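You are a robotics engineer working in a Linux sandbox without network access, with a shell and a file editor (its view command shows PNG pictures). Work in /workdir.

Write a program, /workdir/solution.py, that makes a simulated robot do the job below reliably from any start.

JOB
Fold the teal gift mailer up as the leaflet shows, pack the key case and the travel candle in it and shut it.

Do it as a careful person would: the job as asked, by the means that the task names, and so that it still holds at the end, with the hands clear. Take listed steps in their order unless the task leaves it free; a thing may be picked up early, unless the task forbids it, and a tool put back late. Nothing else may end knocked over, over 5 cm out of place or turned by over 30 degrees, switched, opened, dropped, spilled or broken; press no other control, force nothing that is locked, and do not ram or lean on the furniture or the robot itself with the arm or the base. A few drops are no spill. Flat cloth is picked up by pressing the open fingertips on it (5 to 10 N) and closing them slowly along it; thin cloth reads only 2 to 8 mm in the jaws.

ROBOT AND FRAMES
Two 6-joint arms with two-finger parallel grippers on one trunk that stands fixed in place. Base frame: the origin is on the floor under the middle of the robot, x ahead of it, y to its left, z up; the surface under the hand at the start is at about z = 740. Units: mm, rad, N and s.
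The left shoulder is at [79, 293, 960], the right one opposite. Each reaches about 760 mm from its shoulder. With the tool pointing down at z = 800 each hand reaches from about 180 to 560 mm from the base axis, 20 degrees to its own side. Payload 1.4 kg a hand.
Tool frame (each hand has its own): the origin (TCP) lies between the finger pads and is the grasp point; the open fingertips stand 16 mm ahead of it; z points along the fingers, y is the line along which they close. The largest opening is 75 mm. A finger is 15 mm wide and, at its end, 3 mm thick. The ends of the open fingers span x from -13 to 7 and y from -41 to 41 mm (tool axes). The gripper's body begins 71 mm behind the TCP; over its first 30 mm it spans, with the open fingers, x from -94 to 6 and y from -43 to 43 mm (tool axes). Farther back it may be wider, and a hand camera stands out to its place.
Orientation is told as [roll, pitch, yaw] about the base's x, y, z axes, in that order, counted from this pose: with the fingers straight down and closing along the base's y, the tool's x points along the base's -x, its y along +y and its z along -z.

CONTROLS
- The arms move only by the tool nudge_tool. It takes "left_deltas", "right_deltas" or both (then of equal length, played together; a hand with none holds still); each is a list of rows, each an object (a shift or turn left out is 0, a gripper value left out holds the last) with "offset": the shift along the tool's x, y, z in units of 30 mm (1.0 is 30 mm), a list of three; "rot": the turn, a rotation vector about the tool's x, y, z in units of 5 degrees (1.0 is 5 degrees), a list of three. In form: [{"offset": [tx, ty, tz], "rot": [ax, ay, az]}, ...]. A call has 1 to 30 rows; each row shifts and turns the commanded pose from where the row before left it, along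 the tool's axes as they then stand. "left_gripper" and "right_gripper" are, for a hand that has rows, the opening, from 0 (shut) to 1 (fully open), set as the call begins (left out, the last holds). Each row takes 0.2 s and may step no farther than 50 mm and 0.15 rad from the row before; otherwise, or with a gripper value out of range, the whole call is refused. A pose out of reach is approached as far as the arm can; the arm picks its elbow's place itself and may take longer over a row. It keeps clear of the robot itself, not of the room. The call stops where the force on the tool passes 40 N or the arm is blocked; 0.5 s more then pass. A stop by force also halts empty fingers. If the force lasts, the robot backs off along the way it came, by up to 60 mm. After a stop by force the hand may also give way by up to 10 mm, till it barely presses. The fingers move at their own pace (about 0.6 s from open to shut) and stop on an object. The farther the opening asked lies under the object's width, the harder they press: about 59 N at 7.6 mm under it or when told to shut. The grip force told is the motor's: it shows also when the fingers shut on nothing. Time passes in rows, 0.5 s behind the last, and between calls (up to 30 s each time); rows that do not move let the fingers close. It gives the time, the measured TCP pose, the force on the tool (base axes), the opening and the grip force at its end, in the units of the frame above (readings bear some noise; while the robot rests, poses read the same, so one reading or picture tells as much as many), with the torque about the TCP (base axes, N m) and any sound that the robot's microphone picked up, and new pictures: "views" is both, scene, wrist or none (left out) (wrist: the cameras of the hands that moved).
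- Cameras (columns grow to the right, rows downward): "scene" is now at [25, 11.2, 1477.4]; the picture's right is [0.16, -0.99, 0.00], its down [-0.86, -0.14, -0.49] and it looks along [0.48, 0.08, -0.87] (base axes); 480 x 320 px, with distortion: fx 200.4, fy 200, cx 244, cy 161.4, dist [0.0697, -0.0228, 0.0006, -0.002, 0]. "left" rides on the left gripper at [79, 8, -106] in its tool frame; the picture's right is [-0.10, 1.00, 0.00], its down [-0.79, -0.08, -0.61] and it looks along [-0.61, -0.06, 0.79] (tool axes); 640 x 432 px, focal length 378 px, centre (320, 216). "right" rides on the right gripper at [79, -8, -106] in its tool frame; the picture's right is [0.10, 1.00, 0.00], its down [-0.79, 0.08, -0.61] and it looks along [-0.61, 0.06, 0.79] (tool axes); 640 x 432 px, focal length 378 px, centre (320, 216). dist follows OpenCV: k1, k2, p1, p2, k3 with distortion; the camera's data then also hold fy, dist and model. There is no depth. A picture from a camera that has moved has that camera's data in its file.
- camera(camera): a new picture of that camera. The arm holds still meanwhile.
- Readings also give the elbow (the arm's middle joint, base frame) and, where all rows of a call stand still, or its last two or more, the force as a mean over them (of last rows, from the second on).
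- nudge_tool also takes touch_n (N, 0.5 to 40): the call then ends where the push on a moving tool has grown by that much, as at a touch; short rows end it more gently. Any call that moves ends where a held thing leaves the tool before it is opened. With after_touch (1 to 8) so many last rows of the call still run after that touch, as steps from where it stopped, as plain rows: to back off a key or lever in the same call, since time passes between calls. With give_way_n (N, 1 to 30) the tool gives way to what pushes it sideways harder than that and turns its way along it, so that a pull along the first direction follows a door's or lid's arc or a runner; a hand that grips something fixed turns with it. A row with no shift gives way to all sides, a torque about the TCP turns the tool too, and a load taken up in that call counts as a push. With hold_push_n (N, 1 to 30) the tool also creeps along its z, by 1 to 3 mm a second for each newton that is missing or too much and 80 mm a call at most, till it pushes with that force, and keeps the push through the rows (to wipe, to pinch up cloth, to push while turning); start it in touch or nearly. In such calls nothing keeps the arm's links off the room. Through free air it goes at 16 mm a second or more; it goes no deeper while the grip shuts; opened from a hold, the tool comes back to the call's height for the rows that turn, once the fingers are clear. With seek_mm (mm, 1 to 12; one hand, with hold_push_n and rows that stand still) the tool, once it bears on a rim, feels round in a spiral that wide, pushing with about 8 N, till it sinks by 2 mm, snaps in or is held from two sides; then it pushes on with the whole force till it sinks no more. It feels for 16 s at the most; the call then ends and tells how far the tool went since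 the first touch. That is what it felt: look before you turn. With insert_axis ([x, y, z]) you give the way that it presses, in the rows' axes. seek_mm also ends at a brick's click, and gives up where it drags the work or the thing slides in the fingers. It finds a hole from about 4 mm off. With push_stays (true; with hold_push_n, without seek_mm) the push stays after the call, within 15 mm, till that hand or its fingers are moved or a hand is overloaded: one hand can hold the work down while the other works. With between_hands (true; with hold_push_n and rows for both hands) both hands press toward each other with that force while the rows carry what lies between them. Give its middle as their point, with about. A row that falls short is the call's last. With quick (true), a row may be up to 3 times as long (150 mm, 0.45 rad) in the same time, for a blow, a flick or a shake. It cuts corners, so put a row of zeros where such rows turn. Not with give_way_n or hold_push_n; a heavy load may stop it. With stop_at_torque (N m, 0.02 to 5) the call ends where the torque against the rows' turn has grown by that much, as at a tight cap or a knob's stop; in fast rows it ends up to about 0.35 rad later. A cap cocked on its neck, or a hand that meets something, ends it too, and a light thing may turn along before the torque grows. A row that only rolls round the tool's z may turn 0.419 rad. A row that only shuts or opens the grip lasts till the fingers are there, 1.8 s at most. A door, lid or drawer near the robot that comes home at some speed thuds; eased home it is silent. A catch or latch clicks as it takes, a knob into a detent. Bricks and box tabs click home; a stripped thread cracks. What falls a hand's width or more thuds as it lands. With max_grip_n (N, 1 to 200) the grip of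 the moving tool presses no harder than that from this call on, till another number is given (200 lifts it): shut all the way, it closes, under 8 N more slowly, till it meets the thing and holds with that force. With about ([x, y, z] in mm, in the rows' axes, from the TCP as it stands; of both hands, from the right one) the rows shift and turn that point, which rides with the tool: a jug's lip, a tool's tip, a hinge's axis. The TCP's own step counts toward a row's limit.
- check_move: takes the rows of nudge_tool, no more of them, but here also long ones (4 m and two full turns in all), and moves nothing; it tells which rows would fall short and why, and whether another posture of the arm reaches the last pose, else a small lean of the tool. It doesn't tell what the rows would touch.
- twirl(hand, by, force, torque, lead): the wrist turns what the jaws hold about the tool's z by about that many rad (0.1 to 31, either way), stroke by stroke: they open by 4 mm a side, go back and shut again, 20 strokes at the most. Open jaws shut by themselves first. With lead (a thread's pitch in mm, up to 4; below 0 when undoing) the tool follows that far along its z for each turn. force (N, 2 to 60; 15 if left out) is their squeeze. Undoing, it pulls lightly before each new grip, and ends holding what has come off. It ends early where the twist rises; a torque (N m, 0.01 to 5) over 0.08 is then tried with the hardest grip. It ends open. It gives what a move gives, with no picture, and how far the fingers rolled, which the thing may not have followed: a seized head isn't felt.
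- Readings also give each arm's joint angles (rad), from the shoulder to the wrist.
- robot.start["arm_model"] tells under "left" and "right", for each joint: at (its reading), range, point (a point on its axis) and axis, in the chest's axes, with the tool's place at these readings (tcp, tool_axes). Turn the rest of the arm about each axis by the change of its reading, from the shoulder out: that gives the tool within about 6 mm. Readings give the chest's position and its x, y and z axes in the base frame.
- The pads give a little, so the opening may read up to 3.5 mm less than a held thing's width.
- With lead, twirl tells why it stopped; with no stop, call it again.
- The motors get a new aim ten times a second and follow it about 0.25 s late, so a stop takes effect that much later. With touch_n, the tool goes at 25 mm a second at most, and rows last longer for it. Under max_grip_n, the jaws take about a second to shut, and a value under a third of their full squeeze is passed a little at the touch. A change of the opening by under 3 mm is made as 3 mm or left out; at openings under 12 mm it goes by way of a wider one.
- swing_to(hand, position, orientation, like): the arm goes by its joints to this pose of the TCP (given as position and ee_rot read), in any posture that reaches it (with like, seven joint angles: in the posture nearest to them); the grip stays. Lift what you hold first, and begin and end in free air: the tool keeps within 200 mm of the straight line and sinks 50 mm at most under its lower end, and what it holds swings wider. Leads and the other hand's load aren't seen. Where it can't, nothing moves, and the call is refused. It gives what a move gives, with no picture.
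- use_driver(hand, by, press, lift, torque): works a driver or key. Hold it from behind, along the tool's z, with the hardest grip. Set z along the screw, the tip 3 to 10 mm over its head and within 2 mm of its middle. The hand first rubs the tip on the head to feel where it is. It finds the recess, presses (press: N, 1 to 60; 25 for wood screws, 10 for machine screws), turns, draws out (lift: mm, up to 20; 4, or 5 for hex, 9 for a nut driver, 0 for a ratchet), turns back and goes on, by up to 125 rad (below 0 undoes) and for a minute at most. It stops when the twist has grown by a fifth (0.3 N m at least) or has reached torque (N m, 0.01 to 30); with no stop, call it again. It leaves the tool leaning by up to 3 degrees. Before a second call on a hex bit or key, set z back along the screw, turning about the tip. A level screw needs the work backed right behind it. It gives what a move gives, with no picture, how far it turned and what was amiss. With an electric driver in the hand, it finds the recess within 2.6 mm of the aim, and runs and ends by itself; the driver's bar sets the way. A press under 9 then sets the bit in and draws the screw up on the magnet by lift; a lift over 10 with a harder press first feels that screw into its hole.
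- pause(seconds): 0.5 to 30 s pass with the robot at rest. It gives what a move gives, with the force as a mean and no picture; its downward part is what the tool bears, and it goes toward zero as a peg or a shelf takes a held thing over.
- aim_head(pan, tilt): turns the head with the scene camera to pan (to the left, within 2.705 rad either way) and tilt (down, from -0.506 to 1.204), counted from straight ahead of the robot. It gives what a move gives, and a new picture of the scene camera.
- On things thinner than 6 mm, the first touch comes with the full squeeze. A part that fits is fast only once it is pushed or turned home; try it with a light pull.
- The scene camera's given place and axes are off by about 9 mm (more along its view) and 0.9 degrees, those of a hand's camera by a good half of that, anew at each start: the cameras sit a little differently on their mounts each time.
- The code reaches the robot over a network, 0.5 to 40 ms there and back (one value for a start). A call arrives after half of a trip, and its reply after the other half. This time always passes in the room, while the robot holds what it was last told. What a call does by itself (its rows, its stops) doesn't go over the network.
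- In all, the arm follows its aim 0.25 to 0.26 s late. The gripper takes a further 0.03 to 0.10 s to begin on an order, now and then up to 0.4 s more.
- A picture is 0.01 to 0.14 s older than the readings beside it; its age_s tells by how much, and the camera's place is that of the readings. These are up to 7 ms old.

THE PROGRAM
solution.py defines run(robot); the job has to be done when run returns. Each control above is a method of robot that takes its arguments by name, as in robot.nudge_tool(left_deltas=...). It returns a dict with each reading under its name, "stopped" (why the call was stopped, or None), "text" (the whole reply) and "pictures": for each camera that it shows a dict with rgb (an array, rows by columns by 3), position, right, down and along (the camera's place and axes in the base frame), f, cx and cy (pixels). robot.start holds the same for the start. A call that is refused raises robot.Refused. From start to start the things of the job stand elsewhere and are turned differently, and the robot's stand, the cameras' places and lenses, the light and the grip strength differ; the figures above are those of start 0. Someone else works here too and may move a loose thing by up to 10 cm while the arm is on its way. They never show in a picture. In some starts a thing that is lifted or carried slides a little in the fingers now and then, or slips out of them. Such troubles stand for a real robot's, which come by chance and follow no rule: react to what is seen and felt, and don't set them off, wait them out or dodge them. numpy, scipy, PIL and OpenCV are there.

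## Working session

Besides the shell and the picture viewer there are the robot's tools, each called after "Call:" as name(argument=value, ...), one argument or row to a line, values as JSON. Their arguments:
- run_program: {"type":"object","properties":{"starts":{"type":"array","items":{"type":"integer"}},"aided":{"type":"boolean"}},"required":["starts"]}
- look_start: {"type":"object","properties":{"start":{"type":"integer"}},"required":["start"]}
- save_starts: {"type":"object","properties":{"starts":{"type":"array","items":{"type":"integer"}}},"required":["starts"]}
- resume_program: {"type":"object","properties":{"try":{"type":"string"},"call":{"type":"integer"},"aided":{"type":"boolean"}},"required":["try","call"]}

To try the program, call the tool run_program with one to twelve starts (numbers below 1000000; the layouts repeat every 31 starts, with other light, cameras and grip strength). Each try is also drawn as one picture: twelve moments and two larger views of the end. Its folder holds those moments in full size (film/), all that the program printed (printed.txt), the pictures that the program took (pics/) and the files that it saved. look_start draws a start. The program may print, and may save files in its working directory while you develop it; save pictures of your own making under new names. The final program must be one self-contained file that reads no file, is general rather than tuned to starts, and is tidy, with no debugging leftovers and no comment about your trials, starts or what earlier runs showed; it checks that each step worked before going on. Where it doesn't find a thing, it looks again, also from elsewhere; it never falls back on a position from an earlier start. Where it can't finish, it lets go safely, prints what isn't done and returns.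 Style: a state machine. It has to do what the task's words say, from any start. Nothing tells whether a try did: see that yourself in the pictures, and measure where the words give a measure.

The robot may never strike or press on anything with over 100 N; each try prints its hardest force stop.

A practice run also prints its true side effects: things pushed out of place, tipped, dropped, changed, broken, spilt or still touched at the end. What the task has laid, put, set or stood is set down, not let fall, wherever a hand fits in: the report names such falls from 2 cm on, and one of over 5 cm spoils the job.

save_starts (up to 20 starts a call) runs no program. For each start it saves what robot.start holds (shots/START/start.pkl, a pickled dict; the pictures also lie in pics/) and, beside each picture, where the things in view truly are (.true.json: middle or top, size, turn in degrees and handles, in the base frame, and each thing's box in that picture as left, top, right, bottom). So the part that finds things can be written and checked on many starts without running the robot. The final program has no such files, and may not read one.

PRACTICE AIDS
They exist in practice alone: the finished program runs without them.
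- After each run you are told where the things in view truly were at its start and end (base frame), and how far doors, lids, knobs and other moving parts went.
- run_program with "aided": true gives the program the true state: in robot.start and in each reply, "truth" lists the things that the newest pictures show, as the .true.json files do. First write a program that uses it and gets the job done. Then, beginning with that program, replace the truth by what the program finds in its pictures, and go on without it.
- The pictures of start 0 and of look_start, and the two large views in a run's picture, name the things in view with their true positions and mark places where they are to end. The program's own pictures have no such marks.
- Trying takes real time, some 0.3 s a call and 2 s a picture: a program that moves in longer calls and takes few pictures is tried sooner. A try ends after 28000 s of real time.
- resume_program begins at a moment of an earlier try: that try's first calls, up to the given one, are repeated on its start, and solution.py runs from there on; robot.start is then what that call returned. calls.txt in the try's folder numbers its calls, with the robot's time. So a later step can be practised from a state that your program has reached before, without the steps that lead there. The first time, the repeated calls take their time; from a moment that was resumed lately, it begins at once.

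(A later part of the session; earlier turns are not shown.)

```bash
cd /workdir && cat dev/lib_job.py
```

```text
# ---------------------------------------------------------------- folding and packing

WING_OVER = 172     # folded card springs back, so wings and ears are folded well past their places
EAR_OVER = 143
BEAK = 38           # the opening with which the fingers span lid and tuck flap


def crease_moment(angle, length):
    """About what it takes to fold a fresh crease this far, in N mm."""
    return length * np.interp(angle, (0, 20, 40, 90, 135), (0, 1.3, 1.7, 1.2, 0.9))


def tangent(angle, size):
    """A push along a rising fold's way, as (u, w, z)."""
    return (0, *polar(size, angle + 90))


def lid_faces(lid, tuck):
    """Where two fingertips lie on the outer faces of lid and tuck flap, as (u, z)."""
    crease = vec(51.5, 60.2) + polar(99.9, 90 + lid)
    on_tuck = polar(np.interp(tuck, (108, 124), (38, 43)), 90 + lid + tuck) + polar(1.3, lid + tuck)
    return crease - polar(24, 90 + lid) + polar(1.3, lid), crease + on_tuck


class Job(Layout):
    """The moves that fold the mailer, pack it and shut it."""

    # ------------------------------------------------------------ looking and common moves

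    def fit_box(self, view, loose):
        """Fits the mailer's place and the angles of the loose creases to a picture. False if it doesn't fit."""
        shape = Shape(self.place, self.angles)
        for search in (True, True) if loose else (False, True, True):
            shape = coarse_fit(view, shape, loose, self.leaflet) if search else shape
            fitted, quality = fine_fit(view, shape, loose)
            self.trace('fit', fitted.place, quality, *('%.0f' % fitted.angles[name] for name in loose))
            if quality > 0.68:
                self.place = fitted.place
                self.angles.update({name: fitted.angles[name] for name in loose})
                return True
        return False

    def look_over(self, *loose):
        """Looks at the mailer while no hand holds it."""
        expect(any(self.fit_box(view, loose) for view in self.viewpoints()), 'the mailer is not to be made out')
        if 'lid' in loose:
            self.play(self.right.path(75).over(self.site(self.right).goal(-55, 270, 135, -76, 50), 150))
            angles, share = lid_from_side(self.body.look(self.right), Shape(self.place, self.angles))
            self.trace('side view', angles, share)
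            expect(share > 0.7, 'the mailer is not to be made out from the side')
            self.angles.update(angles)

    def confirm(self, within=8):
        """Looks whether the mailer still lies where the hands expect it."""
        before = self.place
        expect(self.fit_box(self.body.look(), ()) and apart(before, self.place) < within, 'the mailer has moved')

    def site(self, arm):
        """The arm's frame at the middle of the floor, square to the mailer."""
        return Site(arm, self.place, wrap(self.place[2], 90))

    def lid_arm(self):
        """The arm on the lid's side while the lid points sideways."""
        return self.left if abs(wrap(self.place[2])) < 90 else self.right

    def on_panel(self, site, name, x, y, off=0.0, angles=()):
        """A point off a panel's outer face and the way into that face, both in the site's frame.
        x (counted to the panel's own side) and y tell where it lies in the flat blank."""
        (origin, axes), (R, t) = box_frame(self.place), panel_frames({**self.angles, **dict(angles)})[name]
        point = R @ vec(x * (name[1] if isinstance(name, tuple) else 1), y, -off) + t
        return site.of(origin + axes @ point), axes @ R[:, 2] @ site.axes

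    def press(self, path, u, w, *turned, clear=12, force=20):
        """Adds to the path: comes down on the card from above and holds it."""
        site = self.site(path.arm)
        return path.to(site.goal(u, w, clear, *turned)).to(site.goal(u, w, 3, *turned), step=6).push((0, 0, -force))

    def lift_off(self, arm, height=12):
        return arm.path().push(NO_PUSH).shift((0, 0, height), step=12)

    def hold_floor(self, holder):
        """Holds the mailer down by its floor, after a last look at where it lies."""
        site = self.site(holder)
        self.play(holder.path(0).over(site.goal(-8, 24, 80, 0, 24, 10), 95))
        self.confirm()
        self.play(self.press(holder.path(), -8, 24, 0, 24, 10, force=14))

    def stand_by(self, arm, height=110):
        """The path that takes a hand up and out to its own side."""
        return arm.path().push(NO_PUSH).over(self.site(arm).goal(-50, 220, 130, 0, 20, 10), height)

    def hands_off(self):
        self.play(*(self.stand_by(arm) for arm in self.arms))
        for arm in self.arms:
            self.attempt(self.body.renew_aim, arm)

    def over_edge(self, path, u, edge, opening):
        """Adds to the path: brings the outer finger just beyond the flat card's edge."""
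        high, low = (self.site(path.arm).goal(u, edge + 5, z, -14, 0, 12, (-6.7, opening / 2)) for z in (25, 5))
        return path.to(high).to(low, step=10)

    def get_under(self, arm, u, edge, opening, push):
        """Brings the outer finger under the flat card's edge. One corner of the fingertip pushes on the edge
        and lifts it by friction; the hand then rocks about that corner till the other one is underneath."""
        site, corner = self.site(arm), (-6.7, opening / 2)
        self.body.settle(arm)
        path = arm.path().to(site.goal(u, edge + 4, 0.5, -14, 0, 12, corner, (0, 0, -2)), step=2)
        path.to(site.goal(u, edge, 0.5, -14, 0, 12, corner, (0, -4, -3)), step=1).push(site.axes @ (0, -push, -3)).wait(2)
        for inward, z, yaw, lean, roll, share in ((0, 10, -14, 0, 12, 1), (0.6, 14, -14, 22, 14, 1),
                                                  (1.4, 16, 8, 22, 30, 0.7), (10, 16, 0, 15, 40, 0.2)):
            path.to(site.goal(u, edge - inward, z, yaw, lean, roll, corner, (0, -push * share, 0)), step=2.5, turn_step=3)
        self.play(path)
        self.trace('under', site.tip(corner))

    # ------------------------------------------------------------ front wall, back wall and ears

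    def raise_front(self):
        """Sweeps the front wall up and over. The other hand holds the blank, first far from the crease, then on the floor."""
        holder = self.lid_arm()
        arm = self.other(holder)
        site, u, flat = self.site(arm), -42, self.angles['front'] < 20
        opening = 22 if flat else 0

        def on_wall(angle, push=0.0):
            w, z = polar(np.interp(angle, (60, 90, 110, 130), (46, 43, 43, 46)), angle) + (51.5, 1.3)
            return site.goal(u, w, z, 0, 15, 42, (0, opening / 2), tangent(angle, push))

        def sweep(angles, stiff_from):
            pushes = crease_moment(angles, 170) / 43 * np.clip((angles - stiff_from) / 40 + 1, 0, 1)
            return arm.path().to(*map(on_wall, angles, pushes), step=9)

        if flat:
            self.play(self.press(holder.path(0), u, 135, 0, 14, 10, force=25), self.over_edge(arm.path(opening), u, 110, opening))
            self.get_under(arm, u, 110, opening, 8)
            self.play(self.press(self.lift_off(holder, 17), u, -8, 0, 14, 25, clear=20), arm.path().to(on_wall(8), step=3))
            self.trace('held')
            self.play(sweep(np.linspace(14, 78, 9), 0).to(on_wall(55), on_wall(28), step=12))
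            self.trace('half')
            self.play(self.press(self.lift_off(holder, 8), u, 33, 0, 14, 25))
        else:
            self.play(self.press(holder.path(0), u, 33, 0, 14, 25), arm.path(0).to(site.goal(u, 135, 9, 0, 15, 42), on_wall(14)))
        self.play(sweep(np.linspace(38, 142, 14), max(70, self.angles['front'] + 50)).to(on_wall(144, 5.5)))
        self.angles['front'] = 83
        self.trace('over', site.tip((0, opening / 2)))
        self.body.pause(20)
        self.play(arm.path().to(*(on_wall(a) for a in np.linspace(135, 65, 8)), step=9).shift(site.axes @ (0, 15, 40)))
        self.trace('free')

    def raise_back(self):
        """Sweeps the back wall up and over, with the lid as a lever. The other hand holds the floor, then a side flap."""
        arm = self.lid_arm()
        holder = self.other(arm)
        site, hold, u, opening = self.site(arm), self.site(holder), -30, 40
        self.play(self.lift_off(arm, 30).to(site.goal(u, 262, 30, -14, 0, 12)), holder.path(0).shift((0, 0, 50)))
        self.play(self.press(holder.path().to(hold.goal(u - 15, -4, 88, 0, 32, 8)), u, -6, 0, 26, 5),
                  self.over_edge(arm.path(opening), u, 262.4, opening))
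        self.get_under(arm, u, 262.4, opening, 6)

        def on_lid(angle, push=0.0):
            yaw, lean = (np.interp(angle, (80, 140), ends) for ends in ((0, -33), (10, 18)))
            return site.goal(u, *(polar(192, angle) + (51.5, 1.3)), yaw, lean, 45, (0, opening / 2), tangent(angle, push))

        self.play(arm.path().to(on_lid(4), step=4).to(*(on_lid(a, 1.0) for a in np.linspace(8, 70, 12)), step=24)
                  .to(*(on_lid(a) for a in np.linspace(60, 25, 6)), step=30))
        self.trace('up')
        to_flap = self.lift_off(holder).to(hold.goal(u - 30, -6, 68, 0, 26, 5), hold.goal(-120, 0, 70, -45, 20, 0),
                                           hold.goal(-150, 15, 60, -90, 20, -22))
        self.play(self.press(to_flap, -150, 15, -90, 20, -25))
        self.trace('held')
        self.play(arm.path().to(*(on_lid(a, 1.0) for a in np.linspace(32, 146, 19)), step=24))
        self.angles['back'] = 81
        self.trace('over', site.tip((0, opening / 2)))
        self.body.pause(20)
        self.play(arm.path().to(*(on_lid(a) for a in np.linspace(138, 72, 11)), step=24).shift(site.axes @ (0, 10, 50)))
        self.trace('free')

    def face_front(self):
        """Takes the front wall between the fingers and turns the mailer till that wall faces the robot."""
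        arm = self.lid_arm()
        holder = self.other(arm)
        site, hold = self.site(arm), self.site(holder)
        self.play(self.lift_off(holder, 25).to(hold.goal(-170, 60, 110, -60, 14, 0), Site(holder).goal(300, 330, 100, -20)))
        self.play(arm.path(40).to(site.goal(-50, 60, 245, 0, 35, 45), site.goal(-50, -58, 210, 0, 35, 30))
                  .to(site.goal(-30, -58, 80, 0, 25)).to(site.goal(-30, -57, 28, 0, 25), step=14))
        self.play(arm.path(0).to(site.goal(-30, -51.5, 28, 0, 25), step=1.5).wait(4), max_grip_n=20)
        self.trace('pinched', arm.width)
        expect(arm.width > 1, 'the front wall is not between the fingers')
        way = self.turning_way[np.argmin([apart(self.place, place) for place in self.turning_way]):]
        self.play(arm.path().to(*(Site(arm, place, place[2] - 180).goal(-30, -51.5, 30, 0, 25) for place in way), step=15))
        self.place = vec(*FRONT_ON, -90)
        self.play(arm.path(40).wait(2).shift((0, 0, 70), step=18), max_grip_n=200)
        self.trace('turned')

    def ear_point(self, wall, angle, radius=38.0, height=10.0, off=4.0):
        """A point off the outer face of the ear at this angle, as (u, w, z)."""
        s = 1 if wall == 'back' else -1
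        along, across = polar(1, self.angles[wall]), polar(1, self.angles[wall] + 90)
        out, inward = polar(radius, angle) + polar(off, angle - 90)
        u, z = (51.5, 1.3) + along * height + across * inward
        return s * u, 85 + out, z

    def fold_ear(self, arm, wall):
        """Sweeps this wall's ear in with the shut fingertips; the stages tell lean and roll at each angle of the ear."""
        site = self.site(arm)
        stages = np.array({'front': ((-18, 30, 30), (0, 30, 30), (45, 25, 30), (90, 20, 35), (EAR_OVER, 18, 38)),
                           'back': ((-18, 29, 41), (0, 29, 41), (45, 29, 43), (90, 35, 38), (EAR_OVER, 37, 35))}[wall], float)

        def on_ear(angle, push=0.0):
            lean, roll = (np.interp(angle, stages[:, 0], column) for column in stages[:, 1:].T)
            point = vec(*self.ear_point(wall, angle))
            return site.goal(*point, 0, lean, roll, push=push * unit(self.ear_point(wall, angle + 1) - point))

        start = on_ear(-18)
        self.play(arm.path(0).over((start[0] + site.axes @ (0, 45, 25), *start[1:]), 70).to(start, step=18)
                  .to(*(on_ear(a, crease_moment(a, 53) / 38) for a in np.linspace(-9, EAR_OVER, 16)), step=9))
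        self.trace(wall + ' ear over', site.tip())
        self.body.pause(5)
        self.angles[wall + ' ear', -arm.side] = 86
        self.play(arm.path().to(*map(on_ear, np.linspace(EAR_OVER - 12, 60, 6)), step=12).shift(site.axes @ (0, 45, 30)))
        self.trace('free')

    # ------------------------------------------------------------ side walls

    def hold_lid(self, holder):
        """Pinches the lid's edge from the side and stands the back wall upright with it."""
        site, lean = self.site(holder), 62

        def on_lid(angle, out=0.0, push=0.0):
            u, z = polar(103, angle) + (51.5, 1.3)
            return site.goal(u, 67 + out, z, -90 + 0.12 * out, lean, 90 - angle, push=(0, 0, -push))

        now = self.angles['back']
        self.play(holder.path(60).over(on_lid(now, 100), 100).to(on_lid(now), step=24))
        self.body.settle(holder, within=1.5)
        self.trace('round lid', site.tip(), site.of(holder.goal[0] + TIP * holder.goal[1][:, 2]))
        self.play(holder.path(0).wait(5), max_grip_n=35)
        self.trace('pinched', holder.width)
        expect(holder.width > 1, 'the lid is not between the fingers')
        self.play(holder.path().to(on_lid(91), step=6).to(on_lid(91, 0, 6)))
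        self.angles['back'] = 91
        self.trace('lid held', site.tip())

    def nudge_front(self, arm):
        """Pushes the front wall upright, so that its ears leave room for the wall top."""
        site = self.site(arm)
        self.play(arm.path(0).over(site.goal(-90, 50, 48, 0, 25, 10), 110)
                  .to(site.goal(-60, 50, 48, 0, 25, 10), step=6).wait(2))
        self.trace('nudged', site.tip())
        self.play(arm.path().to(site.goal(-76, 50, 48, 0, 25, 10), step=4).shift((-10, 0, 60)))
        self.angles['front'] = 82
        self.trace('free')

    def on_flap(self, arm, angle, finger, push=0.0, radius=106, roll=38):
        """The goal with one finger under the side flap (outer wall, top and inner wall as one) at this angle."""
        return self.site(arm).goal(-26, *(polar(radius, angle) + (88.2, 1.3)), 0, 25, roll, (0, finger), tangent(angle, push))

    def raise_side(self, arm):
        """Creases a side flap, so that it stays half raised."""
        site, opening = self.site(arm), 40
        self.play(self.over_edge(arm.path(opening), -26, 210.4, opening))
        self.get_under(arm, -26, 210.4, opening, 6)
        self.play(arm.path().to(self.on_flap(arm, 6, opening / 2), step=4)
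                  .to(*(self.on_flap(arm, a, opening / 2, 1.2) for a in np.linspace(12, 80, 10)), step=18))
        self.trace('upright')
        self.play(arm.path().to(*(self.on_flap(arm, a, opening / 2) for a in np.linspace(68, 32, 4)), step=24)
                  .shift(site.axes @ (0, 15, 35)))
        self.angles['outer', -arm.side] = 37
        self.trace('let go')

    def roll_side(self, arm):
        """The inner finger stands the flap up and rolls its end over into the box, till the outer finger backs the wall."""
        site, opening = self.site(arm), 60
        inner = -opening / 2 - 2.5

        def rolling(angle):
            radius, roll = (np.interp(angle, (90, 180), ends) for ends in ((46, 38), (38, 0)))
            return site.goal(-11, *(polar(radius, angle) + (83, 61)), 0, 30, roll, (0, -opening / 2 - 1), tangent(angle, 3.5))

        beside, under = (self.on_flap(arm, angle, inner, 0, radius, 33) for angle, radius in ((20, 145), (24, 106)))
        self.play(arm.path(opening).over(beside, 125).to(under, step=15))
        self.angles['outer', -arm.side] = 90
        self.play(arm.path().to(*(self.on_flap(arm, a, inner, 1.2) for a in np.linspace(32, 90, 8)), step=16))
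        self.trace('upright')
        for angles in (np.linspace(100, 135, 5), np.linspace(145, 180, 5)):
            self.play(arm.path().to(*map(rolling, angles), step=8))
            self.trace('rolled', site.tip((0, -opening / 2)))
        self.angles.update({('top', -arm.side): 90, ('inner', -arm.side): 30})
        self.play(arm.path().to(site.goal(-11, 105, 48, 0, 30, 0, (0, opening / 2), (0, 0, -3)), step=5))
        self.trace('down', site.tip((0, -opening / 2)))

    def roll_side_again(self, arm):
        """Takes a side that was rolled before, whether it stands or has sprung open, and turns its inner wall into the box."""
        site, rest = self.site(arm), min(self.angles['outer', -arm.side], 50)

        def behind(angle, opening=75, roll=32.0, push=0.0, radius=47):
            w, z = polar(radius, angle) + polar(1.5, angle - 90) + (88.2, 1.3)
            return site.goal(-11, w, z, 0, 30, roll, (0, opening / 2), tangent(angle, push))

        self.play(arm.path(75).over(behind(rest - 20, radius=58), 125).to(behind(rest - 20))
                  .to(*(behind(a, push=2.5) for a in np.linspace(rest, 90, 6)), step=8))
        self.trace('upright again', site.tip((0, 37.5)))
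        self.play(arm.path(50).to(behind(90, 50, push=2)).wait(2))
        self.trace('narrowed', site.tip((0, 25)))
        self.play(arm.path().to(behind(90, 50, 0), turn_step=4))
        self.trace('down', site.tip((0, -25)))

    def seat_tab(self, arm):
        """Draws the inner wall against the outer one, stroking it down so that its tab drops into the slot.
        A stroke that is stopped may pull the tab out again; False if the strokes do not go through."""
        site = self.site(arm)

        def astride(opening, z, roll=0.0, clear=0.0, push=0.0):
            w = 89.5 + clear + (60 - z) * np.tan(np.radians(roll))
            return site.goal(-10, w, z, 0, 30, -roll, (0, opening / 2), (0, 0, -push))

        def strokes(*last):
            self.play(arm.path(17).to(astride(17, 25, 0, 1.5, -1), step=4).wait(1))
            for roll, push in ((7, -1), (11, 3), (14, 6), (17, 8), *last):
                if self.body.clicks == clicks:
                    self.play(arm.path().to(astride(17, 25, roll, 0, push), turn_step=1.2))
                    self.trace('roll', roll, site.tip((0, -8.5)), arm.width)

        for opening, z, push in ((48, 38, 2), (42, 27, 2), (32, 23, 0)):
            self.play(arm.path(opening).to(astride(opening, z, 0, 1.5, push), step=4).wait(1))
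            self.trace('closing', site.tip((0, -opening / 2)), arm.width)
        clicks = self.body.clicks
        smooth = self.attempt(strokes, (20, 8), (12, 9), (19, 10)) or self.attempt(strokes, (12, 9))
        self.angles.update({('top', -arm.side): 80, ('inner', -arm.side): 99})
        self.play(arm.path(44).to(site.goal(-10, 85, 25, 0, 30, 0)).wait(2).shift((0, 0, 60), step=24))
        self.trace('out')
        return smooth

    def release_lid(self, holder):
        self.play(holder.path(50).push(NO_PUSH), max_grip_n=200)
        self.trace('open')
        self.play(holder.path().shift(self.site(holder).axes @ (0, 130, 10)))
        self.trace('away')

    def press_side(self, arm, stiff):
        """Presses the tab home, with the flat end of the fingers on the wall top; a stiff tab takes more force."""
        site = self.site(arm)
        self.play(arm.path(0).over(site.goal(-8, 83, 69, -90, -3, -12), 85))
        self.body.settle(arm, within=1.5)
        for force in (8, 15, 21, 26) if stiff else (8, 15, 21):
            on_top = site.goal(-8, 83, 62, -90, -3, -12, push=(0, 0, -force))
            if not self.attempt(self.play, arm.path().to(on_top, step=3).wait(1)):
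                break
            self.trace('pressed', force, site.tip())
        self.play(self.lift_off(arm, 20))

    # ------------------------------------------------------------ packing

    def put_in(self, arm, item, half):
        """Carries the item low over the table to the box's side, and sets it down in its left (1) or right (-1) half."""
        site = self.site(arm)

        def held(z, w=28 * half * arm.side, push=0.0):
            return site.goal(3.5 if z < 101 else -16, w, z, 0, PACKING_LEAN, push=(0, 0, -push))

        self.play(arm.path().over(held(CARRY_HEIGHT, 190), CARRY_HEIGHT))
        self.check_hold(arm, item)
        self.confirm()
        self.play(arm.path().to(held(108, 170), held(108), held(100), step=28))
        self.body.settle(arm, within=1.5)
        self.check_hold(arm, item)
        self.trace('over box', site.tip())
        self.play(arm.path().to(held(32), step=12))
        self.body.settle(arm, within=1.5, tries=2)
        self.trace('low', site.tip())
        self.play(arm.path().to(held(9, push=0.5), step=4))
        self.trace('down', site.tip(), arm.width)
        self.check_hold(arm, item)
        if site.tip()[2] > 36:
            self.play(arm.path().to(held(100), step=12).to(held(108), held(108, 190)))
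            raise Failure('the %s does not go down into the box' % item.name)
        self.let_go(arm, item.width + 6)
        self.play(arm.path().to(held(70), step=12).to(held(108), held(108, 150)))
        self.trace('packed')

    def filled_area(self):
        """How many square mm of something pale are to be seen in the box."""
        view, (origin, axes) = self.body.look(), box_frame(self.place)
        grid = plane_grid((0, 0), 72, 2.0, 20.0)[22:-13] @ axes.T + origin
        return 4 * np.sum((view.top_view(view.hue, grid) < 0.15) & (view.top_view(view.grey, grid) > 0.25))

    # ------------------------------------------------------------ the lid

    def hold_wall(self, holder, at):
        """Pinches the finished side wall, slides the box to this place by it and presses it on the table."""
        site = self.site(holder)
        self.play(holder.path(36).over(site.goal(-30, 85, 72, 0, 55, 0), 85).to(site.goal(-15, 85, 49, 0, 55, 0), step=14))
        self.play(holder.path(0).wait(3), max_grip_n=45)
        expect(holder.width > 4, 'the side wall is not between the fingers')
        self.slide_box(holder, at, 15)
        self.trace('wall held', self.site(holder).tip(), holder.width)
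        self.confirm(30)

    def slide_box(self, holder, to, push=0.0):
        self.place = vec(*to, -90)
        self.play(holder.path().push(NO_PUSH).to(self.site(holder).goal(-15, 85, 50, 0, 55, 0), step=14).push((0, 0, -push)))

    def release_wall(self, holder):
        self.play(holder.path().push(NO_PUSH))
        self.play(holder.path(36), max_grip_n=200)
        self.play(holder.path().shift(self.site(holder).axes @ (-30, 0, 40)))

    def fold_tuck(self, arm):
        """Pinches the tuck flap from the side and turns it about its crease."""
        site = self.site(arm)

        def on_tuck(lid, tuck, out=0.0, push=0.0):
            u, z = (51.5, 60.2) + polar(99.9, 90 + lid) + polar(34, 90 + lid + tuck)
            return site.goal(u, 52 + out, z, -90, np.interp(lid + tuck, (0, 80), (72, 86)), -lid - tuck, push=(push, 0, 0))

        now = np.clip(self.angles['lid'] + self.angles['tuck'], 0, 56)
        self.play(arm.path(40).over(on_tuck(0, now, 60), 170).to(on_tuck(0, now), step=20))
        self.play(arm.path(0).wait(3), max_grip_n=45)
        self.trace('tuck held', site.tip(), arm.width)
        for part in np.array_split(np.linspace(now, 110, 16)[1:], 3):
            expect(arm.width > 1, 'the tuck flap is not between the fingers')
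            turning = [on_tuck(-a / 11, a, 0, a / 85 + crease_moment(a, 144) / 100) for a in part]
            self.play(arm.path().to(*turning, turn_step=7.5))
            self.trace('tuck over', site.tip(), arm.width)
        self.body.pause(4)
        self.angles.update(back=90, lid=0, tuck=56)
        self.play(arm.path().to(*(on_tuck(-10 * (1 - t), 110 - 54 * t) for t in np.linspace(0, 1, 9))))
        self.play(arm.path(24), max_grip_n=200)
        self.play(arm.path().to(on_tuck(0, 56, 80)))
        self.trace('free')

    def fold_wing(self, arm):
        """Sweeps a wing flat against the lid, first with the flat of the fingers on its edge, then with their tips."""
        site, wing, rest = self.site(arm), ('wing', -arm.side), self.angles['lid']
        # wing, how far the lid gives, fingertips' place on the wing (out, up, off), yaw, lean, roll
        stages = np.array(((-25, 0, 28, 148, 10, -85, 58, 0), (0, 0, 28, 148, 10, -75, 58, 0), (25, 9, 28, 148, 10, -50, 58, 0),
                           (55, 8, 30, 150, 9, -22, 58, 0), (90, 2, 36, 156, 4, -15, 58, 8), (130, -5, 36, 156, 4, -12, 60, 25),
                           (WING_OVER, -9, 36, 156, 4, -10, 62, 32)), float)

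        def on_wing(angle, push=0.0):
            lid, out, up, off, *turned = (np.interp(angle, stages[:, 0], column) for column in stages[:, 1:].T)
            point, inward = self.on_panel(site, wing, 76.9 + out, up, off, {wing: angle, 'lid': rest + lid})
            return site.goal(*point, *turned, push=push * inward)

        start = on_wing(-25)
        self.play(arm.path(0).over((start[0] + site.axes @ (0, 50, 10), *start[1:]), 120).to(start, step=25))
        for angles in np.array_split(np.linspace(-12, WING_OVER, 20), 5):
            self.play(arm.path().to(*(on_wing(a, crease_moment(a, 90) / 42) for a in angles), step=9))
            self.angles[wing] = angles[-1]
        self.body.pause(2)
        self.angles[wing] = 93
        self.play(arm.path().to(*map(on_wing, np.linspace(WING_OVER - 14, 75, 7)), step=12).shift(site.axes @ (-30, 40, 20)))
        self.trace('free')

    def lid_goal(self, arm, point, across, roll, push=(0, 0)):
        """The goal with one fingertip at this (u, z) and the other one beside it, from the box's back to its front."""
        lean = np.interp(roll, (-60, -25), (44, 55))
        return self.site(arm).goal(point[0], 10, point[1], -90, lean, roll, (6.5, across), (push[0], 0, push[1]))

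    def tuck_in(self, arm):
        """One finger presses the tuck flap down. Both fingers then take lid and flap between them, draw the flap in
        behind the front wall and press the lid home, while the other hand backs the box."""
        holder = self.other(arm)
        hold = self.site(holder)

        def backing(lid):
            u, w = np.interp(lid, (24, 34), (61, 53.3)), np.interp(lid, (8, 34), (115, 18))
            return hold.goal(u, w, 38, -35, 14, 50, (6.5, 0))

        lid, tuck = self.angles['lid'], self.angles['tuck']
        over_tuck = self.lid_goal(arm, lid_faces(lid, tuck)[1] + polar(19, 45 + lid + tuck), -27, 18 - lid)
        beside = hold.goal(30, 180, 70, -15, 14, 35)
        self.play(arm.path(54).over(over_tuck, 205),
                  holder.path(0).over(beside, 70).to(backing(0), backing(min(lid, 24)), backing(lid)))
        self.body.settle(arm)
        self.trace('over tuck', self.site(arm).tip((6.5, -27)))
        for give, tuck, roll, push in ((0, tuck, 18, 0), (3, max(tuck, 75), 18, 1), (5, 92, 13, 2.5), (6, 108, 8, 3.5)):
            on_tuck = self.lid_goal(arm, lid_faces(lid + give, tuck)[1], -27, roll - lid, polar(push, lid - 90))
            self.play(arm.path().to(on_tuck, step=5))
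            self.angles.update(lid=lid + give, tuck=tuck)
            self.trace('down', lid + give, tuck, self.site(arm).tip((6.5, -27)), lid_faces(lid + give, tuck)[1])
        for lid in np.linspace(min(lid + 8, 56), 68, 7):
            a, b = lid_faces(lid, 123)
            roll, push = max(-60, np.degrees(np.arctan2(b[1] - a[1], a[0] - b[0]))), polar(3.5, lid - 90) - polar(1.8, lid)
            self.play(arm.path(BEAK).to(self.lid_goal(arm, a, BEAK / 2, roll, push), step=5, turn_step=4),
                      holder.path().to(backing(lid)), max_grip_n=25)
            self.trace('beak', lid, self.site(arm).tip((6.5, BEAK / 2)), a, arm.width, hold.tip((6.5, 0)))
            expect(arm.width < BEAK + 8, 'the tuck flap does not give way to the fingers')
            self.angles.update(lid=lid, tuck=123)
        self.play(arm.path().to(self.lid_goal(arm, lid_faces(71, 0)[0], BEAK / 2, -20, (0, -3.5)), turn_step=5))
        self.angles.update(lid=70, tuck=103)
        self.trace('tuck let go', self.site(arm).tip((6.5, BEAK / 2)))
        self.press_lid(arm)
        self.play(holder.path().to(hold.goal(63, 115, 50, -20, 14, 45, (6.5, 0)), beside, step=18))

    def press_lid(self, arm):
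        """Presses the lid home and keeps it there while its crease sets."""
        def on_lid(lid, push):
            return self.lid_goal(arm, lid_faces(lid, 0)[0], BEAK / 2, np.interp(lid, (70, 85), (-20, 10)), (0, -push))

        if not arm.goal[2].any():
            self.play(arm.path(BEAK).over(on_lid(self.angles['lid'] - 10, 0), 120))
        closing = [on_lid(lid, 3.5) for lid in np.linspace(self.angles['lid'], 90, 4)[1:]]
        self.play(arm.path().to(*closing, on_lid(90, 8), step=4))
        self.angles.update(lid=90, tuck=89)
        self.trace('shut', self.site(arm).tip((6.5, BEAK / 2)))
        self.body.pause(10)
        self.trace('pressed', self.site(arm).tip((6.5, BEAK / 2)))
        self.play(self.lift_off(arm, 30))
```

```bash
cd /workdir && cat dev/lib_run.py dev/x.py dev/y.py dev/mk.sh dev/dbg.py
```

```text
# ---------------------------------------------------------------- the state machine

State = namedtuple('State', 'work visits loose')
STATES = {      # what a state does, how often it may be entered, and which creases may have moved when it has failed
    'survey': State('finding the blank', 4, None),
    'clear_table': State('moving the items out of the way', 9, None),
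    'line_up': State('laying the blank straight', 18, None),
    'calibrate': State('measuring the blank', 4, None),
    'front_wall': State('raising the front wall', 4, ['front']),
    'back_wall': State('raising the back wall', 4, ['back']),
    'turn_round': State('turning the mailer', 3, ['back']),
    'right_ears': State('folding in the right ears', 3, ['back', ('back ear', 1), ('front ear', 1)]),
    'left_ears': State('folding in the left ears', 3, ['back', ('back ear', -1), ('front ear', -1)]),
    'left_wall': State('rolling in the left wall', 6, ['back', ('outer', -1), ('inner', -1)]),
    'right_wall': State('rolling in the right wall', 6, ['back', ('outer', 1), ('inner', 1)]),
    'pack': State('packing the candle and the key case', 12, []),
    'left_wing': State("folding the lid's left wing", 3, [('wing', -1)]),
    'right_wing': State("folding the lid's right wing", 3, [('wing', 1)]),
    'tuck_flap': State('folding the tuck flap', 3, ['lid', 'tuck']),
    'shut': State('shutting the lid', 6, ['lid', 'tuck'])}


class Machine(Job):
    """Each state does its part, checks it and names the state that follows."""

    def __init__(self, robot):
        super().__init__(robot)
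        self.clicks_before, self.packed, self.filled = 0, 0, 0.0

    def run(self, state='survey'):
        visits, failed = Counter(), False
        while state != 'done':
            visits[state] += 1
            if visits[state] > STATES[state].visits:
                print('Not done:', '; '.join(STATES[name].work for name in list(STATES)[list(STATES).index(state):]))
                return
            try:
                self.trace('==', state)
                if failed and STATES[state].loose is not None:
                    self.look_over(*STATES[state].loose)
                state, failed = getattr(self, state)(), False
            except self.mishaps as trouble:
                print('%s: %s' % (STATES[state].work, trouble))
                self.trace('FAIL', trouble)
                failed = True
                self.let_all_go()
        print('The mailer is folded, packed and shut.')

    def let_all_go(self):
        """After a mishap: sets down what is carried and takes the hands away, the one that holds the mailer last."""
        for arm in sorted(self.arms, key=lambda arm: arm not in self.body.moved_last):
            if arm.load:
                self.attempt(self.put_back, arm)
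            height = arm.tip()[2] - TABLE
            if height < 225:
                self.attempt(self.let_go, arm, arm.width + (arm.width > 1) * (16 if height < 70 else 75))
                if not self.attempt(self.play, arm.path().shift(vec(0, 0, 15) - 60 * arm.goal[1][:, 2], step=12)):
                    self.attempt(self.play, arm.path().shift((0, 0, 60), step=12))
        for arm in self.arms:
            for at in ((280, 490), (360, 420)):
                if self.attempt(self.play, self.aside(arm, *at)) and self.attempt(self.body.renew_aim, arm):
                    break

    def survey(self):
        self.hands_aside()
        self.body.aim_head(*HEAD)
        self.fit_mounts()
        self.hands_aside()
        self.find_blank()
        self.calibrate_on_blank(LOOKS[:3])
        self.plan(self.body.look())
        return 'clear_table'

    def clear_table(self):
        views = [self.find(item) for item in self.items]
        for item, view in zip(self.items, views):
            if self.in_the_way(item, view):
                self.set_aside(item, view)
                return 'clear_table'
        return 'line_up'

    def line_up(self):
        self.find_blank()
        if apart(self.place, self.work_place) < 20:
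            return 'calibrate'
        self.slide_blank()
        return 'line_up'

    def calibrate(self):
        self.calibrate_on_blank(LOOKS)
        return 'front_wall'

    def front_wall(self):
        self.raise_front()
        self.hands_off()
        self.look_over('front')
        expect(self.angles['front'] > 76, 'the front wall does not stand')
        return 'back_wall'

    def back_wall(self):
        self.raise_back()
        self.hands_off()
        self.look_over('back')
        expect(self.angles['back'] > 72, 'the back wall does not stand')
        return 'turn_round'

    def turn_round(self):
        self.face_front()
        self.hands_off()
        self.look_over('back')
        expect(apart(self.place, vec(*FRONT_ON, -90)) < 35, 'the mailer does not face the robot')
        return 'right_ears'

    def ears(self, arm):
        names = [(wall + ' ear', -arm.side) for wall in ('back', 'front')]
        self.hold_floor(self.other(arm))
        for wall, name in zip(('back', 'front'), names):
            if self.angles[name] < 55:
                self.fold_ear(arm, wall)
        self.hands_off()
        self.look_over('back', *names)
        expect(all(self.angles[name] > 55 for name in names), 'an ear is not folded in')
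        self.angles.update(dict.fromkeys(names, 86.0))

    def right_ears(self):
        self.ears(self.right)
        return 'left_ears'

    def left_ears(self):
        self.ears(self.left)
        return 'left_wall'

    def side_wall(self, arm):
        holder, outer = self.other(arm), ('outer', -arm.side)
        if self.angles[outer] < 20:
            self.hold_floor(holder)
            self.raise_side(arm)
            self.hands_off()
            self.look_over('back', outer)
            expect(self.angles[outer] > 20, 'the side wall has not come up')
        self.hold_lid(holder)
        self.fit_box(self.body.look(), ())
        if arm is self.left:
            self.nudge_front(arm)
        if self.angles[outer] < 80:
            self.clicks_before = self.body.clicks
        (self.roll_side_again if self.angles['top', -arm.side] > 25 else self.roll_side)(arm)
        smooth = self.seat_tab(arm)
        self.release_lid(holder)
        self.hands_off()
        self.look_over('back', outer)
        expect(smooth and self.angles[outer] > 80, "the side wall's tab is not in its slot")
        self.press_side(arm, self.body.clicks == self.clicks_before)
        self.hands_off()
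        self.look_over('back', outer)
        expect(self.angles[outer] > 80 and self.body.clicks > self.clicks_before, 'the side wall is not locked')
        self.angles.update({outer: 90, ('top', -arm.side): 84, ('inner', -arm.side): 95, 'front': 89, 'back': 89})

    def left_wall(self):
        self.side_wall(self.left)
        return 'right_wall'

    def right_wall(self):
        self.side_wall(self.right)
        self.hands_aside()
        self.look_over(('outer', -1))
        return 'pack' if self.angles['outer', -1] > 80 else 'left_wall'

    def pack(self):
        area = self.filled_area()
        self.trace('filled', area)
        if area > self.filled + 700:
            self.filled, self.packed = area, self.packed + 1
        if self.packed == len(self.items):
            return 'left_wing'
        item = self.items[self.packed]
        view = self.find(item)
        grasp = self.grasp_for(item, True)
        if grasp:
            self.pick(item, grasp)
            self.put_in(grasp.arm, item, (-1, 1)[self.packed])
        else:
            self.set_aside(item, view)
        self.hands_aside()
        self.look_over()
        return 'pack'

    def wing(self, arm):
        holder, name = self.other(arm), ('wing', -arm.side)
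        self.hold_wall(holder, FRONT_ON)
        self.fold_wing(arm)
        self.release_wall(holder)
        self.hands_off()
        self.look_over(name)
        expect(self.angles[name] > 72, 'a wing of the lid is not folded')

    def left_wing(self):
        self.wing(self.left)
        return 'right_wing'

    def right_wing(self):
        self.wing(self.right)
        return 'tuck_flap'

    def tuck_flap(self):
        nearer = 0 if self.leaflet is None else np.clip(520 - self.leaflet[0], 0, 32)
        self.hold_wall(self.right, (475 - nearer, -90 - 2 * nearer))
        self.fold_tuck(self.left)
        self.play(self.stand_by(self.left))
        self.slide_box(self.right, (402, 20))
        self.release_wall(self.right)
        self.hands_off()
        self.look_over('lid', 'tuck')
        expect(self.angles['tuck'] > 35, 'the tuck flap is not folded')
        return 'shut'

    def shut(self):
        if self.angles['lid'] < 64:
            self.tuck_in(self.left)
        elif self.angles['lid'] < 86:
            self.press_lid(self.left)
        self.hands_aside()
        self.look_over('lid')
        self.play(self.aside(self.right))
        expect(self.angles['lid'] > 85, 'the lid is not shut')
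        return 'done'
def experiment(j):
    j.run()
def experiment(j):
    j.restore('094_start66',383)
    np.set_printoptions(precision=3)
    a=j.right; hold=j.site(a)
    def backing(lid):
        u, w = np.interp(lid, (24, 34), (61, 53.3)), np.interp(lid, (8, 34), (115, 18))
        return hold.goal(u, w, 38, -35, 14, 50, (6.5, 0))
    beside = hold.goal(30, 180, 70, -15, 14, 35)
    def say(k): print(k,(a.read[0]).round(),'off',(a.read[0]-a.sent[0]).round(),'q',np.round(a.q,2),'dq',a.q-arm_ik('right',*a.sent),j.body.reply['right_contact_force'])
    say('start')
    goals=a.path().to(backing(24),backing(0)).to(beside,step=14).goals
    for k,g in enumerate(goals):
        p=a.path();p.goals=[g]
        try:j.play(p)
        except Failure as e:print(e)
        say(k)
    j.body.pause(2);say('pause')
#!/bin/bash
# mk.sh exp.py : library + debug + experiment -> solution.py
cd /workdir; cat dev/lib_geom.py dev/lib_see.py dev/lib_fit.py dev/lib_arm.py dev/lib_open.py dev/lib_job.py $(ls dev/lib_run.py 2>/dev/null) dev/dbg.py $1 > solution.py; python3 -m py_compile solution.py


# ---------------------------------------------------------------- development only
import pickle, os, copy
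np.set_printoptions(precision=1, suppress=True, linewidth=170)
LOG = []; PICS = []; TRUTH = {}
NAMES = {'front wall': 'front', 'back wall': 'back', 'lid': 'lid', 'tuck flap': 'tuck'}
for _w, _s in (('left', -1), ('right', 1)):
    NAMES.update({f'{_w} {a}': (b, _s) for a, b in (('outer wall', 'outer'), ('wall top', 'top'), ('inner wall', 'inner'), ('front ear', 'front ear'), ('back ear', 'back ear'), ('lid wing', 'wing'))})
def short(c): return c[:2] if isinstance(c, str) else ''.join(w[0] for w in c[0].split()) + 'LR'[c[1] > 0]
DUMMY = {h + k: v for h in SIDE for k, v in (('_position', (330, 300 * SIDE[h], 900)), ('_ee_rot', (0, 0, 0)), ('_width', 0), ('_contact_force', (0, 0, 0)))}
class Spy:
    def __init__(s, robot):
        s.r = robot; s.start = dict(DUMMY, **robot.start); s.Refused = robot.Refused; s.n = 0; s.body = s.job = None; s.time = 0; s.eat(robot.start)
    def eat(s, r):
        s.time = r.get('time', s.time)
        for t in r.get('truth') or []: TRUTH[t['name'].replace('teal gift mailer', '').strip()] = dict(t, n=s.n)
        for l in r.get('text', '').split('\n'):
            if s.n and ('sound' in l or 'heard' in l or 'click' in l or 'thud' in l): note('   SOUND', s.n + OFFSET[0], l[:150])
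    def __getattr__(s, name):
        def call(**kw):
            r = getattr(s.r, name)(**kw); s.n += 1; s.eat(r)
            e = dict(n=s.n + OFFSET[0], name=name, reply={k: v for k, v in r.items() if k != 'pictures'})
            if s.body: e['arms'] = {a.name: dict(sent=a.sent, goal=a.goal, way=a.way.copy(), lead=a.lead.copy(), err=a.err.copy(), mount=a.mount, q=a.q, width=a.width) for a in s.body.arms}
            if s.job:
                e['job'] = copy.deepcopy({k: v for k, v in s.job.__dict__.items() if k not in ('body', 'left', 'right', 'arms', 'play', 'spy', 'series', 'tried', 'items', 'only', 'mishaps') and not callable(v)})
                e['items'] = [dict(i.__dict__) for i in s.job.items]; e['body'] = dict(head_fix=s.body.head_fix, clicks=s.body.clicks)
            e['kw'] = kw; LOG.append(e)
            for c, p in (r.get('pictures') or {}).items(): PICS.append(dict(p, cam=c, log=len(LOG) - 1, n=s.n + OFFSET[0]))
            return r
        return call
def true_angles(since=-1): return {c: TRUTH[n]['now'] for n, c in NAMES.items() if n in TRUTH and TRUTH[n]['n'] > since}
def true_place(n):
    t = TRUTH['']; P = [(0, 0)]; Q = [t['centre'][:2]]
    for name, c in NAMES.items():
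        if name in TRUTH and TRUTH[name]['n'] == t['n'] and PANELS[c][0] == 'floor': P.append(PANELS[c][1][:2]); Q.append(TRUTH[name]['pivot'][:2])
    P, Q = np.array(P, float), np.array(Q, float)
    return least_squares(lambda x: np.r_[(P @ rot_z(x[2])[:2, :2].T + x[:2] - Q).ravel(), x[2] - t['yaw']], vec(*t['centre'][:2], t['yaw'])).x
def dump(): pickle.dump((LOG, PICS), open('log.pkl', 'wb'))
OFFSET = [0]
import builtins
FILE = []
def note(*a):
    FILE.append(' '.join(f'{x:.2f}' if isinstance(x, float) else str(x) for x in a)); open('trace.txt', 'w').write('\n'.join(FILE) + '\n')
class Dev(Machine):
    quiet = False; only = ()
    def __init__(s, robot):
        s.spy = Spy(robot); Machine.__init__(s, s.spy); s.spy.body = s.body; s.spy.job = s; s.bias = np.zeros(3)
    def trace(s, label, *more):
        if s.quiet: return
        a = true_angles(s.spy.n - 1); t = TRUTH.get('', {})
        if label in ('==', 'FAIL', 'attempt'): return note(label, s.spy.n + OFFSET[0], *more)
        note(f'{s.spy.n + OFFSET[0]} {s.spy.time:.0f}s', label, *more, ' '.join(f'{short(c)}={v:.0f}' for c, v in a.items() if abs(v) > 1.6 and (not s.only or short(c) in s.only)), '|', *((true_place(0), t['tilt'] or '') if t.get('n') == s.spy.n else ()),
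              *(vec(*TRUTH[i.name]['centre'], TRUTH[i.name]['yaw']) for i in s.items if any(m is i.name for m in more) and i.name in TRUTH))
    def checkpoint(s, name): print('CHECKPOINT', name, 'call', s.spy.n + OFFSET[0])
    def restore(s, run, call):
        log = pickle.load(open(f'/workdir/runs/{run}/log.pkl', 'rb'))[0]; e = [e for e in log if e['n'] == call][0]; OFFSET[0] = call
        s.__dict__.update(e.get('job', {})); s.body.__dict__.update(e.get('body', {}))
        for i, d in zip(s.items, e.get('items', ())): i.__dict__.update(d)
        for a in s.arms:
            a.__dict__.update(e['arms'][a.name]); a.q_goal = a.joints_for(a.goal)
            if 'now the measured' in str([x for x in log if x['n'] == call][0]['reply'].get('stopped')): print('RESTORED AT A STOP')
            a.update([x for x in log if x['n'] <= call and 'left_position' in x['reply']][-1]['reply'])
def run(robot):
    job = Dev(robot)
    try: experiment(job)
    except Failure as e: print('FAIL', e)
    finally: dump()
```

```bash
cd /workdir && cat dev/lib_fit.py
```

```text
# ---------------------------------------------------------------- the items and the table in a picture

class Item:
    """A thing to pack: its outline, the part of it that bears a print, and where it was seen last."""

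    def __init__(self, name, outline, printed, height, warmth, yaws, grip_at):
        self.name, self.height, self.warmth, self.yaws, self.grip_at = name, height, warmth, yaws, grip_at
        self.outline, self.printed = np.array(outline, float), np.array(printed, float)
        self.width, self.radius = np.ptp(self.outline[:, 1]), np.linalg.norm(self.outline, axis=1).max()
        self.round = len(yaws) == 1
        self.place = None


def make_items():
    circle = np.array([polar(1, a) for a in range(0, 360, 15)])
    return [Item('travel candle', 24.5 * circle, 21 * circle, 18, 0.16, [0.0], 3.5),
            Item('key case', SQUARE * (37.5, 22.5), SQUARE * (29, 13), 17, 0.038, np.arange(-90.0, 90, 6), -3.0)]


def table_like(view, grid):
    """On this grid: how much warmer in colour than the table each point is, and which points are bright enough to tell."""
    image = view.top_view(view.image, grid)
    grey = image.mean(-1)
    warmth = (image[..., 0] - image[..., 2]) / (grey + 0.03)
    usable = (grey > 0.22) & (view.top_view(view.hue, grid) < 0.2)
    plain = usable & (grey > 0.6) & (np.abs(warmth) < 0.12)
    return warmth - (np.median(warmth[plain]) if plain.any() else 0.0), usable & ((grey > 0.4) | (warmth > 0.07))


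def over_surroundings(layer, usable, step):
    """What is left of the layer when its patches wider than an item, such as shadows, are taken away."""
    def blurred(values, size):
        weight = cv2.GaussianBlur(usable.astype(np.float32), (0, 0), size / step)
        return cv2.GaussianBlur(np.where(usable, values, 0).astype(np.float32), (0, 0), size / step) / (weight + 1e-4)

    smooth = np.where(usable, blurred(layer, 3), blurred(np.minimum(layer, 0.06), 12))
    disc = cv2.getStructuringElement(cv2.MORPH_ELLIPSE, (2 * int(36 / step) + 1,) * 2)
    return layer - cv2.morphologyEx(smooth, cv2.MORPH_OPEN, disc)


def search_item(view, item, centre, within, step, yaws=None, but=()):
    """The item's (x, y, yaw) near centre that fits the picture best, and how well (1 at best)."""
    half = int(70 / step)
    grid = plane_grid(centre, half * step + step * np.ceil(within / step), step, TABLE + item.height)
    warmth, usable = table_like(view, grid)
    vote = np.clip(over_surroundings(warmth, usable, step) / item.warmth - 1, -0.6, 0.6) / 0.6
    vote = np.where(usable, vote, 0).astype(np.float32)
    for place in but:
        vote[np.linalg.norm(grid[..., :2] - place[:2], axis=-1) < 42] = 0
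    foot = (view.pos[:2] - centre[:2]) * item.height / (view.pos[2] - TABLE)

    def filled(points):
        corners = cv2.convexHull(np.round((points / step + half) * 8).astype(np.int32))
        return cv2.fillConvexPoly(np.zeros((2 * half + 1,) * 2, np.float32), corners, 1, shift=3)

    best = None
    for yaw in item.yaws if yaws is None else yaws:
        top, printed = (points @ rot_z(yaw)[:2, :2].T for points in (item.outline, item.printed))
        whole = filled(np.r_[top, top + foot])
        inside, rim = whole - filled(printed), cv2.dilate(whole, np.ones((2 * int(9 / step) + 1,) * 2)) - whole
        scores = cv2.matchTemplate(vote, inside / inside.sum() - rim / rim.sum(), cv2.TM_CCORR) / 2
        _, score, _, (i, j) = cv2.minMaxLoc(scores)
        if best is None or score > best[1]:
            best = vec(*grid[j + half, i + half, :2], yaw), score
    return best


def find_item(view, item, centre, within, but=()):
    """Searches coarsely, then finely round the best place."""
    place, _ = search_item(view, item, vec(*centre[:2]), within, 3.0, but=but)
    place, _ = search_item(view, item, place, 15, 1.5, but=but)
    return search_item(view, item, place, 4, 0.6, None if item.round else place[2] + np.arange(-6, 6.1, 1.5), but)


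def free_table(view):
    """A grid over the table and which of its points show the bare top."""
    grid = plane_grid((500, 0), 640, 8.0, TABLE)
    warmth, usable = table_like(view, grid)
    return grid[..., :2], usable & (np.abs(warmth) < 0.045) & (view.top_view(view.grey, grid) > 0.55)


def near_edge(view):
    """How far ahead the table begins."""
    grid, bare = free_table(view)
    bare = cv2.morphologyEx(bare.astype(np.uint8), cv2.MORPH_OPEN, np.ones((5, 5), np.uint8)) * (grid[..., 0] > 100)
    ahead = bare[np.abs(grid[:, 0, 1]) < 350]
    return np.percentile(grid[0, ahead.argmax(1), 0][ahead.any(1)], 20)


# ---------------------------------------------------------------- the leaflet in a picture
# Its frame: origin at the right end of its lower edge, x away from the reader, y along that edge.

LEAFLET_FOOT = vec(215, 414)
LEAFLET_LEAN = 31
LEAFLET_DRAWINGS = vec((354, 225, 36, 22), (256, 228, 28, 24), (155, 228, 28, 24), (60, 226, 28, 30), (360, 143, 26, 29),
                       (256, 146, 29, 32), (159, 146, 39, 27), (309, 60, 48, 32), (110, 53, 62, 38))   # middles, half sizes


def find_leaflet(view):
    """The (x, y, yaw) of the standing leaflet, from its teal drawings, or None."""
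    spots = np.mgrid[8:410:12.0, 8:275:12.0].reshape(2, -1).T
    drawn = np.linalg.norm((spots[:, None] - LEAFLET_DRAWINGS[:, :2]) / LEAFLET_DRAWINGS[:, 2:], axis=-1).min(1) < 1
    points = np.c_[np.zeros(len(spots)), spots] @ rot_y(LEAFLET_LEAN).T
    teal = cv2.GaussianBlur(np.clip(view.hue / 0.25, 0, 1), (0, 0), 1.2)

    def match(place):
        origin, axes = box_frame(place)
        seen = np.nan_to_num(view.sample(teal, view.project(points @ axes.T + origin)))
        return seen[drawn].mean() - seen[~drawn].mean()

    place = max(np.mgrid[400:900:30.0, -200:400:20.0, -30:31:15.0].reshape(3, -1).T, key=match)
    for size in np.repeat((16, 8, 4, 2), 4):
        place = max(place + size * (np.indices((3, 3, 3)).reshape(3, -1).T - 1) * (1, 1, 0.3), key=match)
    return place if match(place) > 0.4 else None


def leaflet_drawings(view, place):
    """The part of the picture that the drawings of the leaflet at this place take up."""
    mask = np.zeros(view.grey.shape, np.uint8)
    if place is not None:
        origin, axes = box_frame(place)
        for drawing in LEAFLET_DRAWINGS:
            corners = np.c_[np.zeros(4), drawing[:2] + (drawing[2:] + 6) * SQUARE] @ (axes @ rot_y(LEAFLET_LEAN)).T + origin
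            cv2.fillConvexPoly(mask, np.round(view.project(corners)).astype(np.int32), 1)
    return mask > 0


# ---------------------------------------------------------------- the half-folded mailer in a picture

def rim_points(outline):
    """Points along an outline, 3 mm apart, with its direction there."""
    sides = [(a + unit(b - a) * d, unit(b - a)) for a, b in zip(outline, np.roll(outline, -1, 0))
             for d in np.arange(2.0, np.linalg.norm(b - a) - 1.9, 3.0)]
    return tuple(np.c_[np.array(column), np.zeros(len(sides))] for column in zip(*sides))


RIMS = {name: rim_points(panel[3]) for name, panel in PANELS.items()}


class Shape:
    """Where the mailer is and how far each of its creases is folded."""

    def __init__(self, place, angles=None):
        self.place, self.angles = np.array(place, float), dict(angles or dict.fromkeys(CREASES, 0.0))

    def changed(self, by):
        """A copy, changed by (x, y, yaw) and then by one number for each crease."""
        return Shape(self.place + by[:3], {name: self.angles[name] + d for name, d in zip(CREASES, by[3:])})

    def faces(self, eye):
        """For each panel the frame of its face that is turned to the eye, and 1 if that is its inner face, else -1."""
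        origin, axes = box_frame(self.place)
        frames = {name: (axes @ R, origin + axes @ t) for name, (R, t) in panel_frames(self.angles).items()}
        return {name: (R, t + CARD * R[:, 2], 1) if R[:, 2] @ (eye - t) > CARD / 2 else (R, t, -1)
                for name, (R, t) in frames.items()}

    def mask(self, view, scale=1):
        mask = np.zeros(np.array(view.grey.shape) * scale, np.uint8)
        for name, (R, t, _) in self.faces(view.pos).items():
            uv = (view.project(PANELS[name][3] @ R[:, :2].T + t) + 0.5) * scale - 0.5
            cv2.fillPoly(mask, [np.round(np.clip(uv, -3000, 3000) * 8).astype(np.int32)], 1, shift=3)
        return mask


def coarse_fit(view, shape, loose, leaflet):
    """Shifts the mailer and tries all angles for the loose creases, till it covers the teal that is not the leaflet's."""
    teal = (view.hue > 0.3) & ~leaflet_drawings(view, leaflet)
    vote = teal.astype(np.float32) - ((view.hue < 0.22) & (view.grey > 0.4))
    vote = cv2.resize(vote, None, fx=2, fy=2)
    steps = np.eye(3 + len(CREASES))

    def best(changes):
        return shape.changed(max(changes, key=lambda by: vote[shape.changed(by).mask(view, 2) > 0].sum()
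                                 - 0.4 * np.abs(by[3:]).sum()))

    for size in (36, 24, 24, 12, 12, 6, 6, 3, 3):
        shape = best([0 * steps[0]] + [s * size * step for s in (1, -1) for step in steps[:3] * vec(1, 1, 0.4)[:, None]])
        if size in (12, 3):
            for name in loose:
                now = shape.angles[name]
                shape = best([(angle - now) * steps[3 + CREASES.index(name)] for angle in np.r_[now, 0:121:6]])
    return shape


def fine_fit(view, shape, loose):
    """Fits the mailer's outline to the edges between teal and table. Gives the shape and the share of its outline found."""
    spread = np.r_[6, 6, 3, [10 if name in loose else 2.5 if shape.angles[name] > 10 else 0.7 for name in CREASES]]
    x = np.zeros(len(spread))
    for radius in (4, 3, 2, 2):
        now = shape.changed(x)
        mask, found, count = now.mask(view, 2).astype(np.float32), [], 0
        for name, (R, t, side) in now.faces(view.pos).items():
            uv, normals = image_normals(view, RIMS[name][0] @ R.T + t, side * RIMS[name][1] @ R.T, view.pos, view.axes)
            covered = [view.sample(mask, (uv + d * normals) * 2 + 0.5) for d in (-2, -1, 1.2, 2.5)]
            at, rise = find_steps(view, view.red, uv, normals, radius)
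            rim = (covered[0] + covered[1] > 1.8) & (covered[2] + covered[3] < 0.2) \
                & (view.sample(view.grey, uv + 3 * normals) > 0.35)
            good = rim & (rise > 0.12) & (view.sample(view.hue, at - 2 * normals) > 0.25)
            found.append((name, RIMS[name][0][good], normals[good], at[good]))
            count += rim.sum()

        def residual(d):
            faces = shape.changed(x + d).faces(view.pos)
            return np.concatenate([((view.project(p @ faces[name][0].T + faces[name][1]) - at) * n).sum(1)
                                   for name, p, n, at in found])

        step, _, r = robust_step(residual, len(x), radius / 4, spread, x)
        x = x + step
    return shape.changed(x), (np.abs(r) < 0.7).sum() / max(count, 60)


def lid_from_side(view, shape):
    """The angles of lid and tuck flap that fit the mailer's profile best, and the share of that profile which is teal."""
    def match(lid, tuck):
        angles = {'lid': lid, 'tuck': tuck}
        mask = cv2.erode(Shape(shape.place, {**shape.angles, **angles}).mask(view), None)[8:-8, 8:-8]
        x, y, w, h = cv2.boundingRect(mask)
        profile = mask[y:y + h, x:x + w].astype(np.float32)
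        score = cv2.matchTemplate(vote[y:y + h + 16, x:x + w + 16], profile, cv2.TM_CCORR).max()
        return score, angles, (score / mask.sum() + 1) / 2

    vote = np.where(view.hue > 0.3, 1, -1).astype(np.float32)
    standing = [(lid, tuck) for lid in range(-12, 63, 3) for tuck in range(0, 81, 8)]
    tucked_in = [(lid, 179 - lid) for lid in range(66, 91, 2)]
    return max((match(*option) for option in standing + tucked_in), key=lambda result: result[0])[1:]
```

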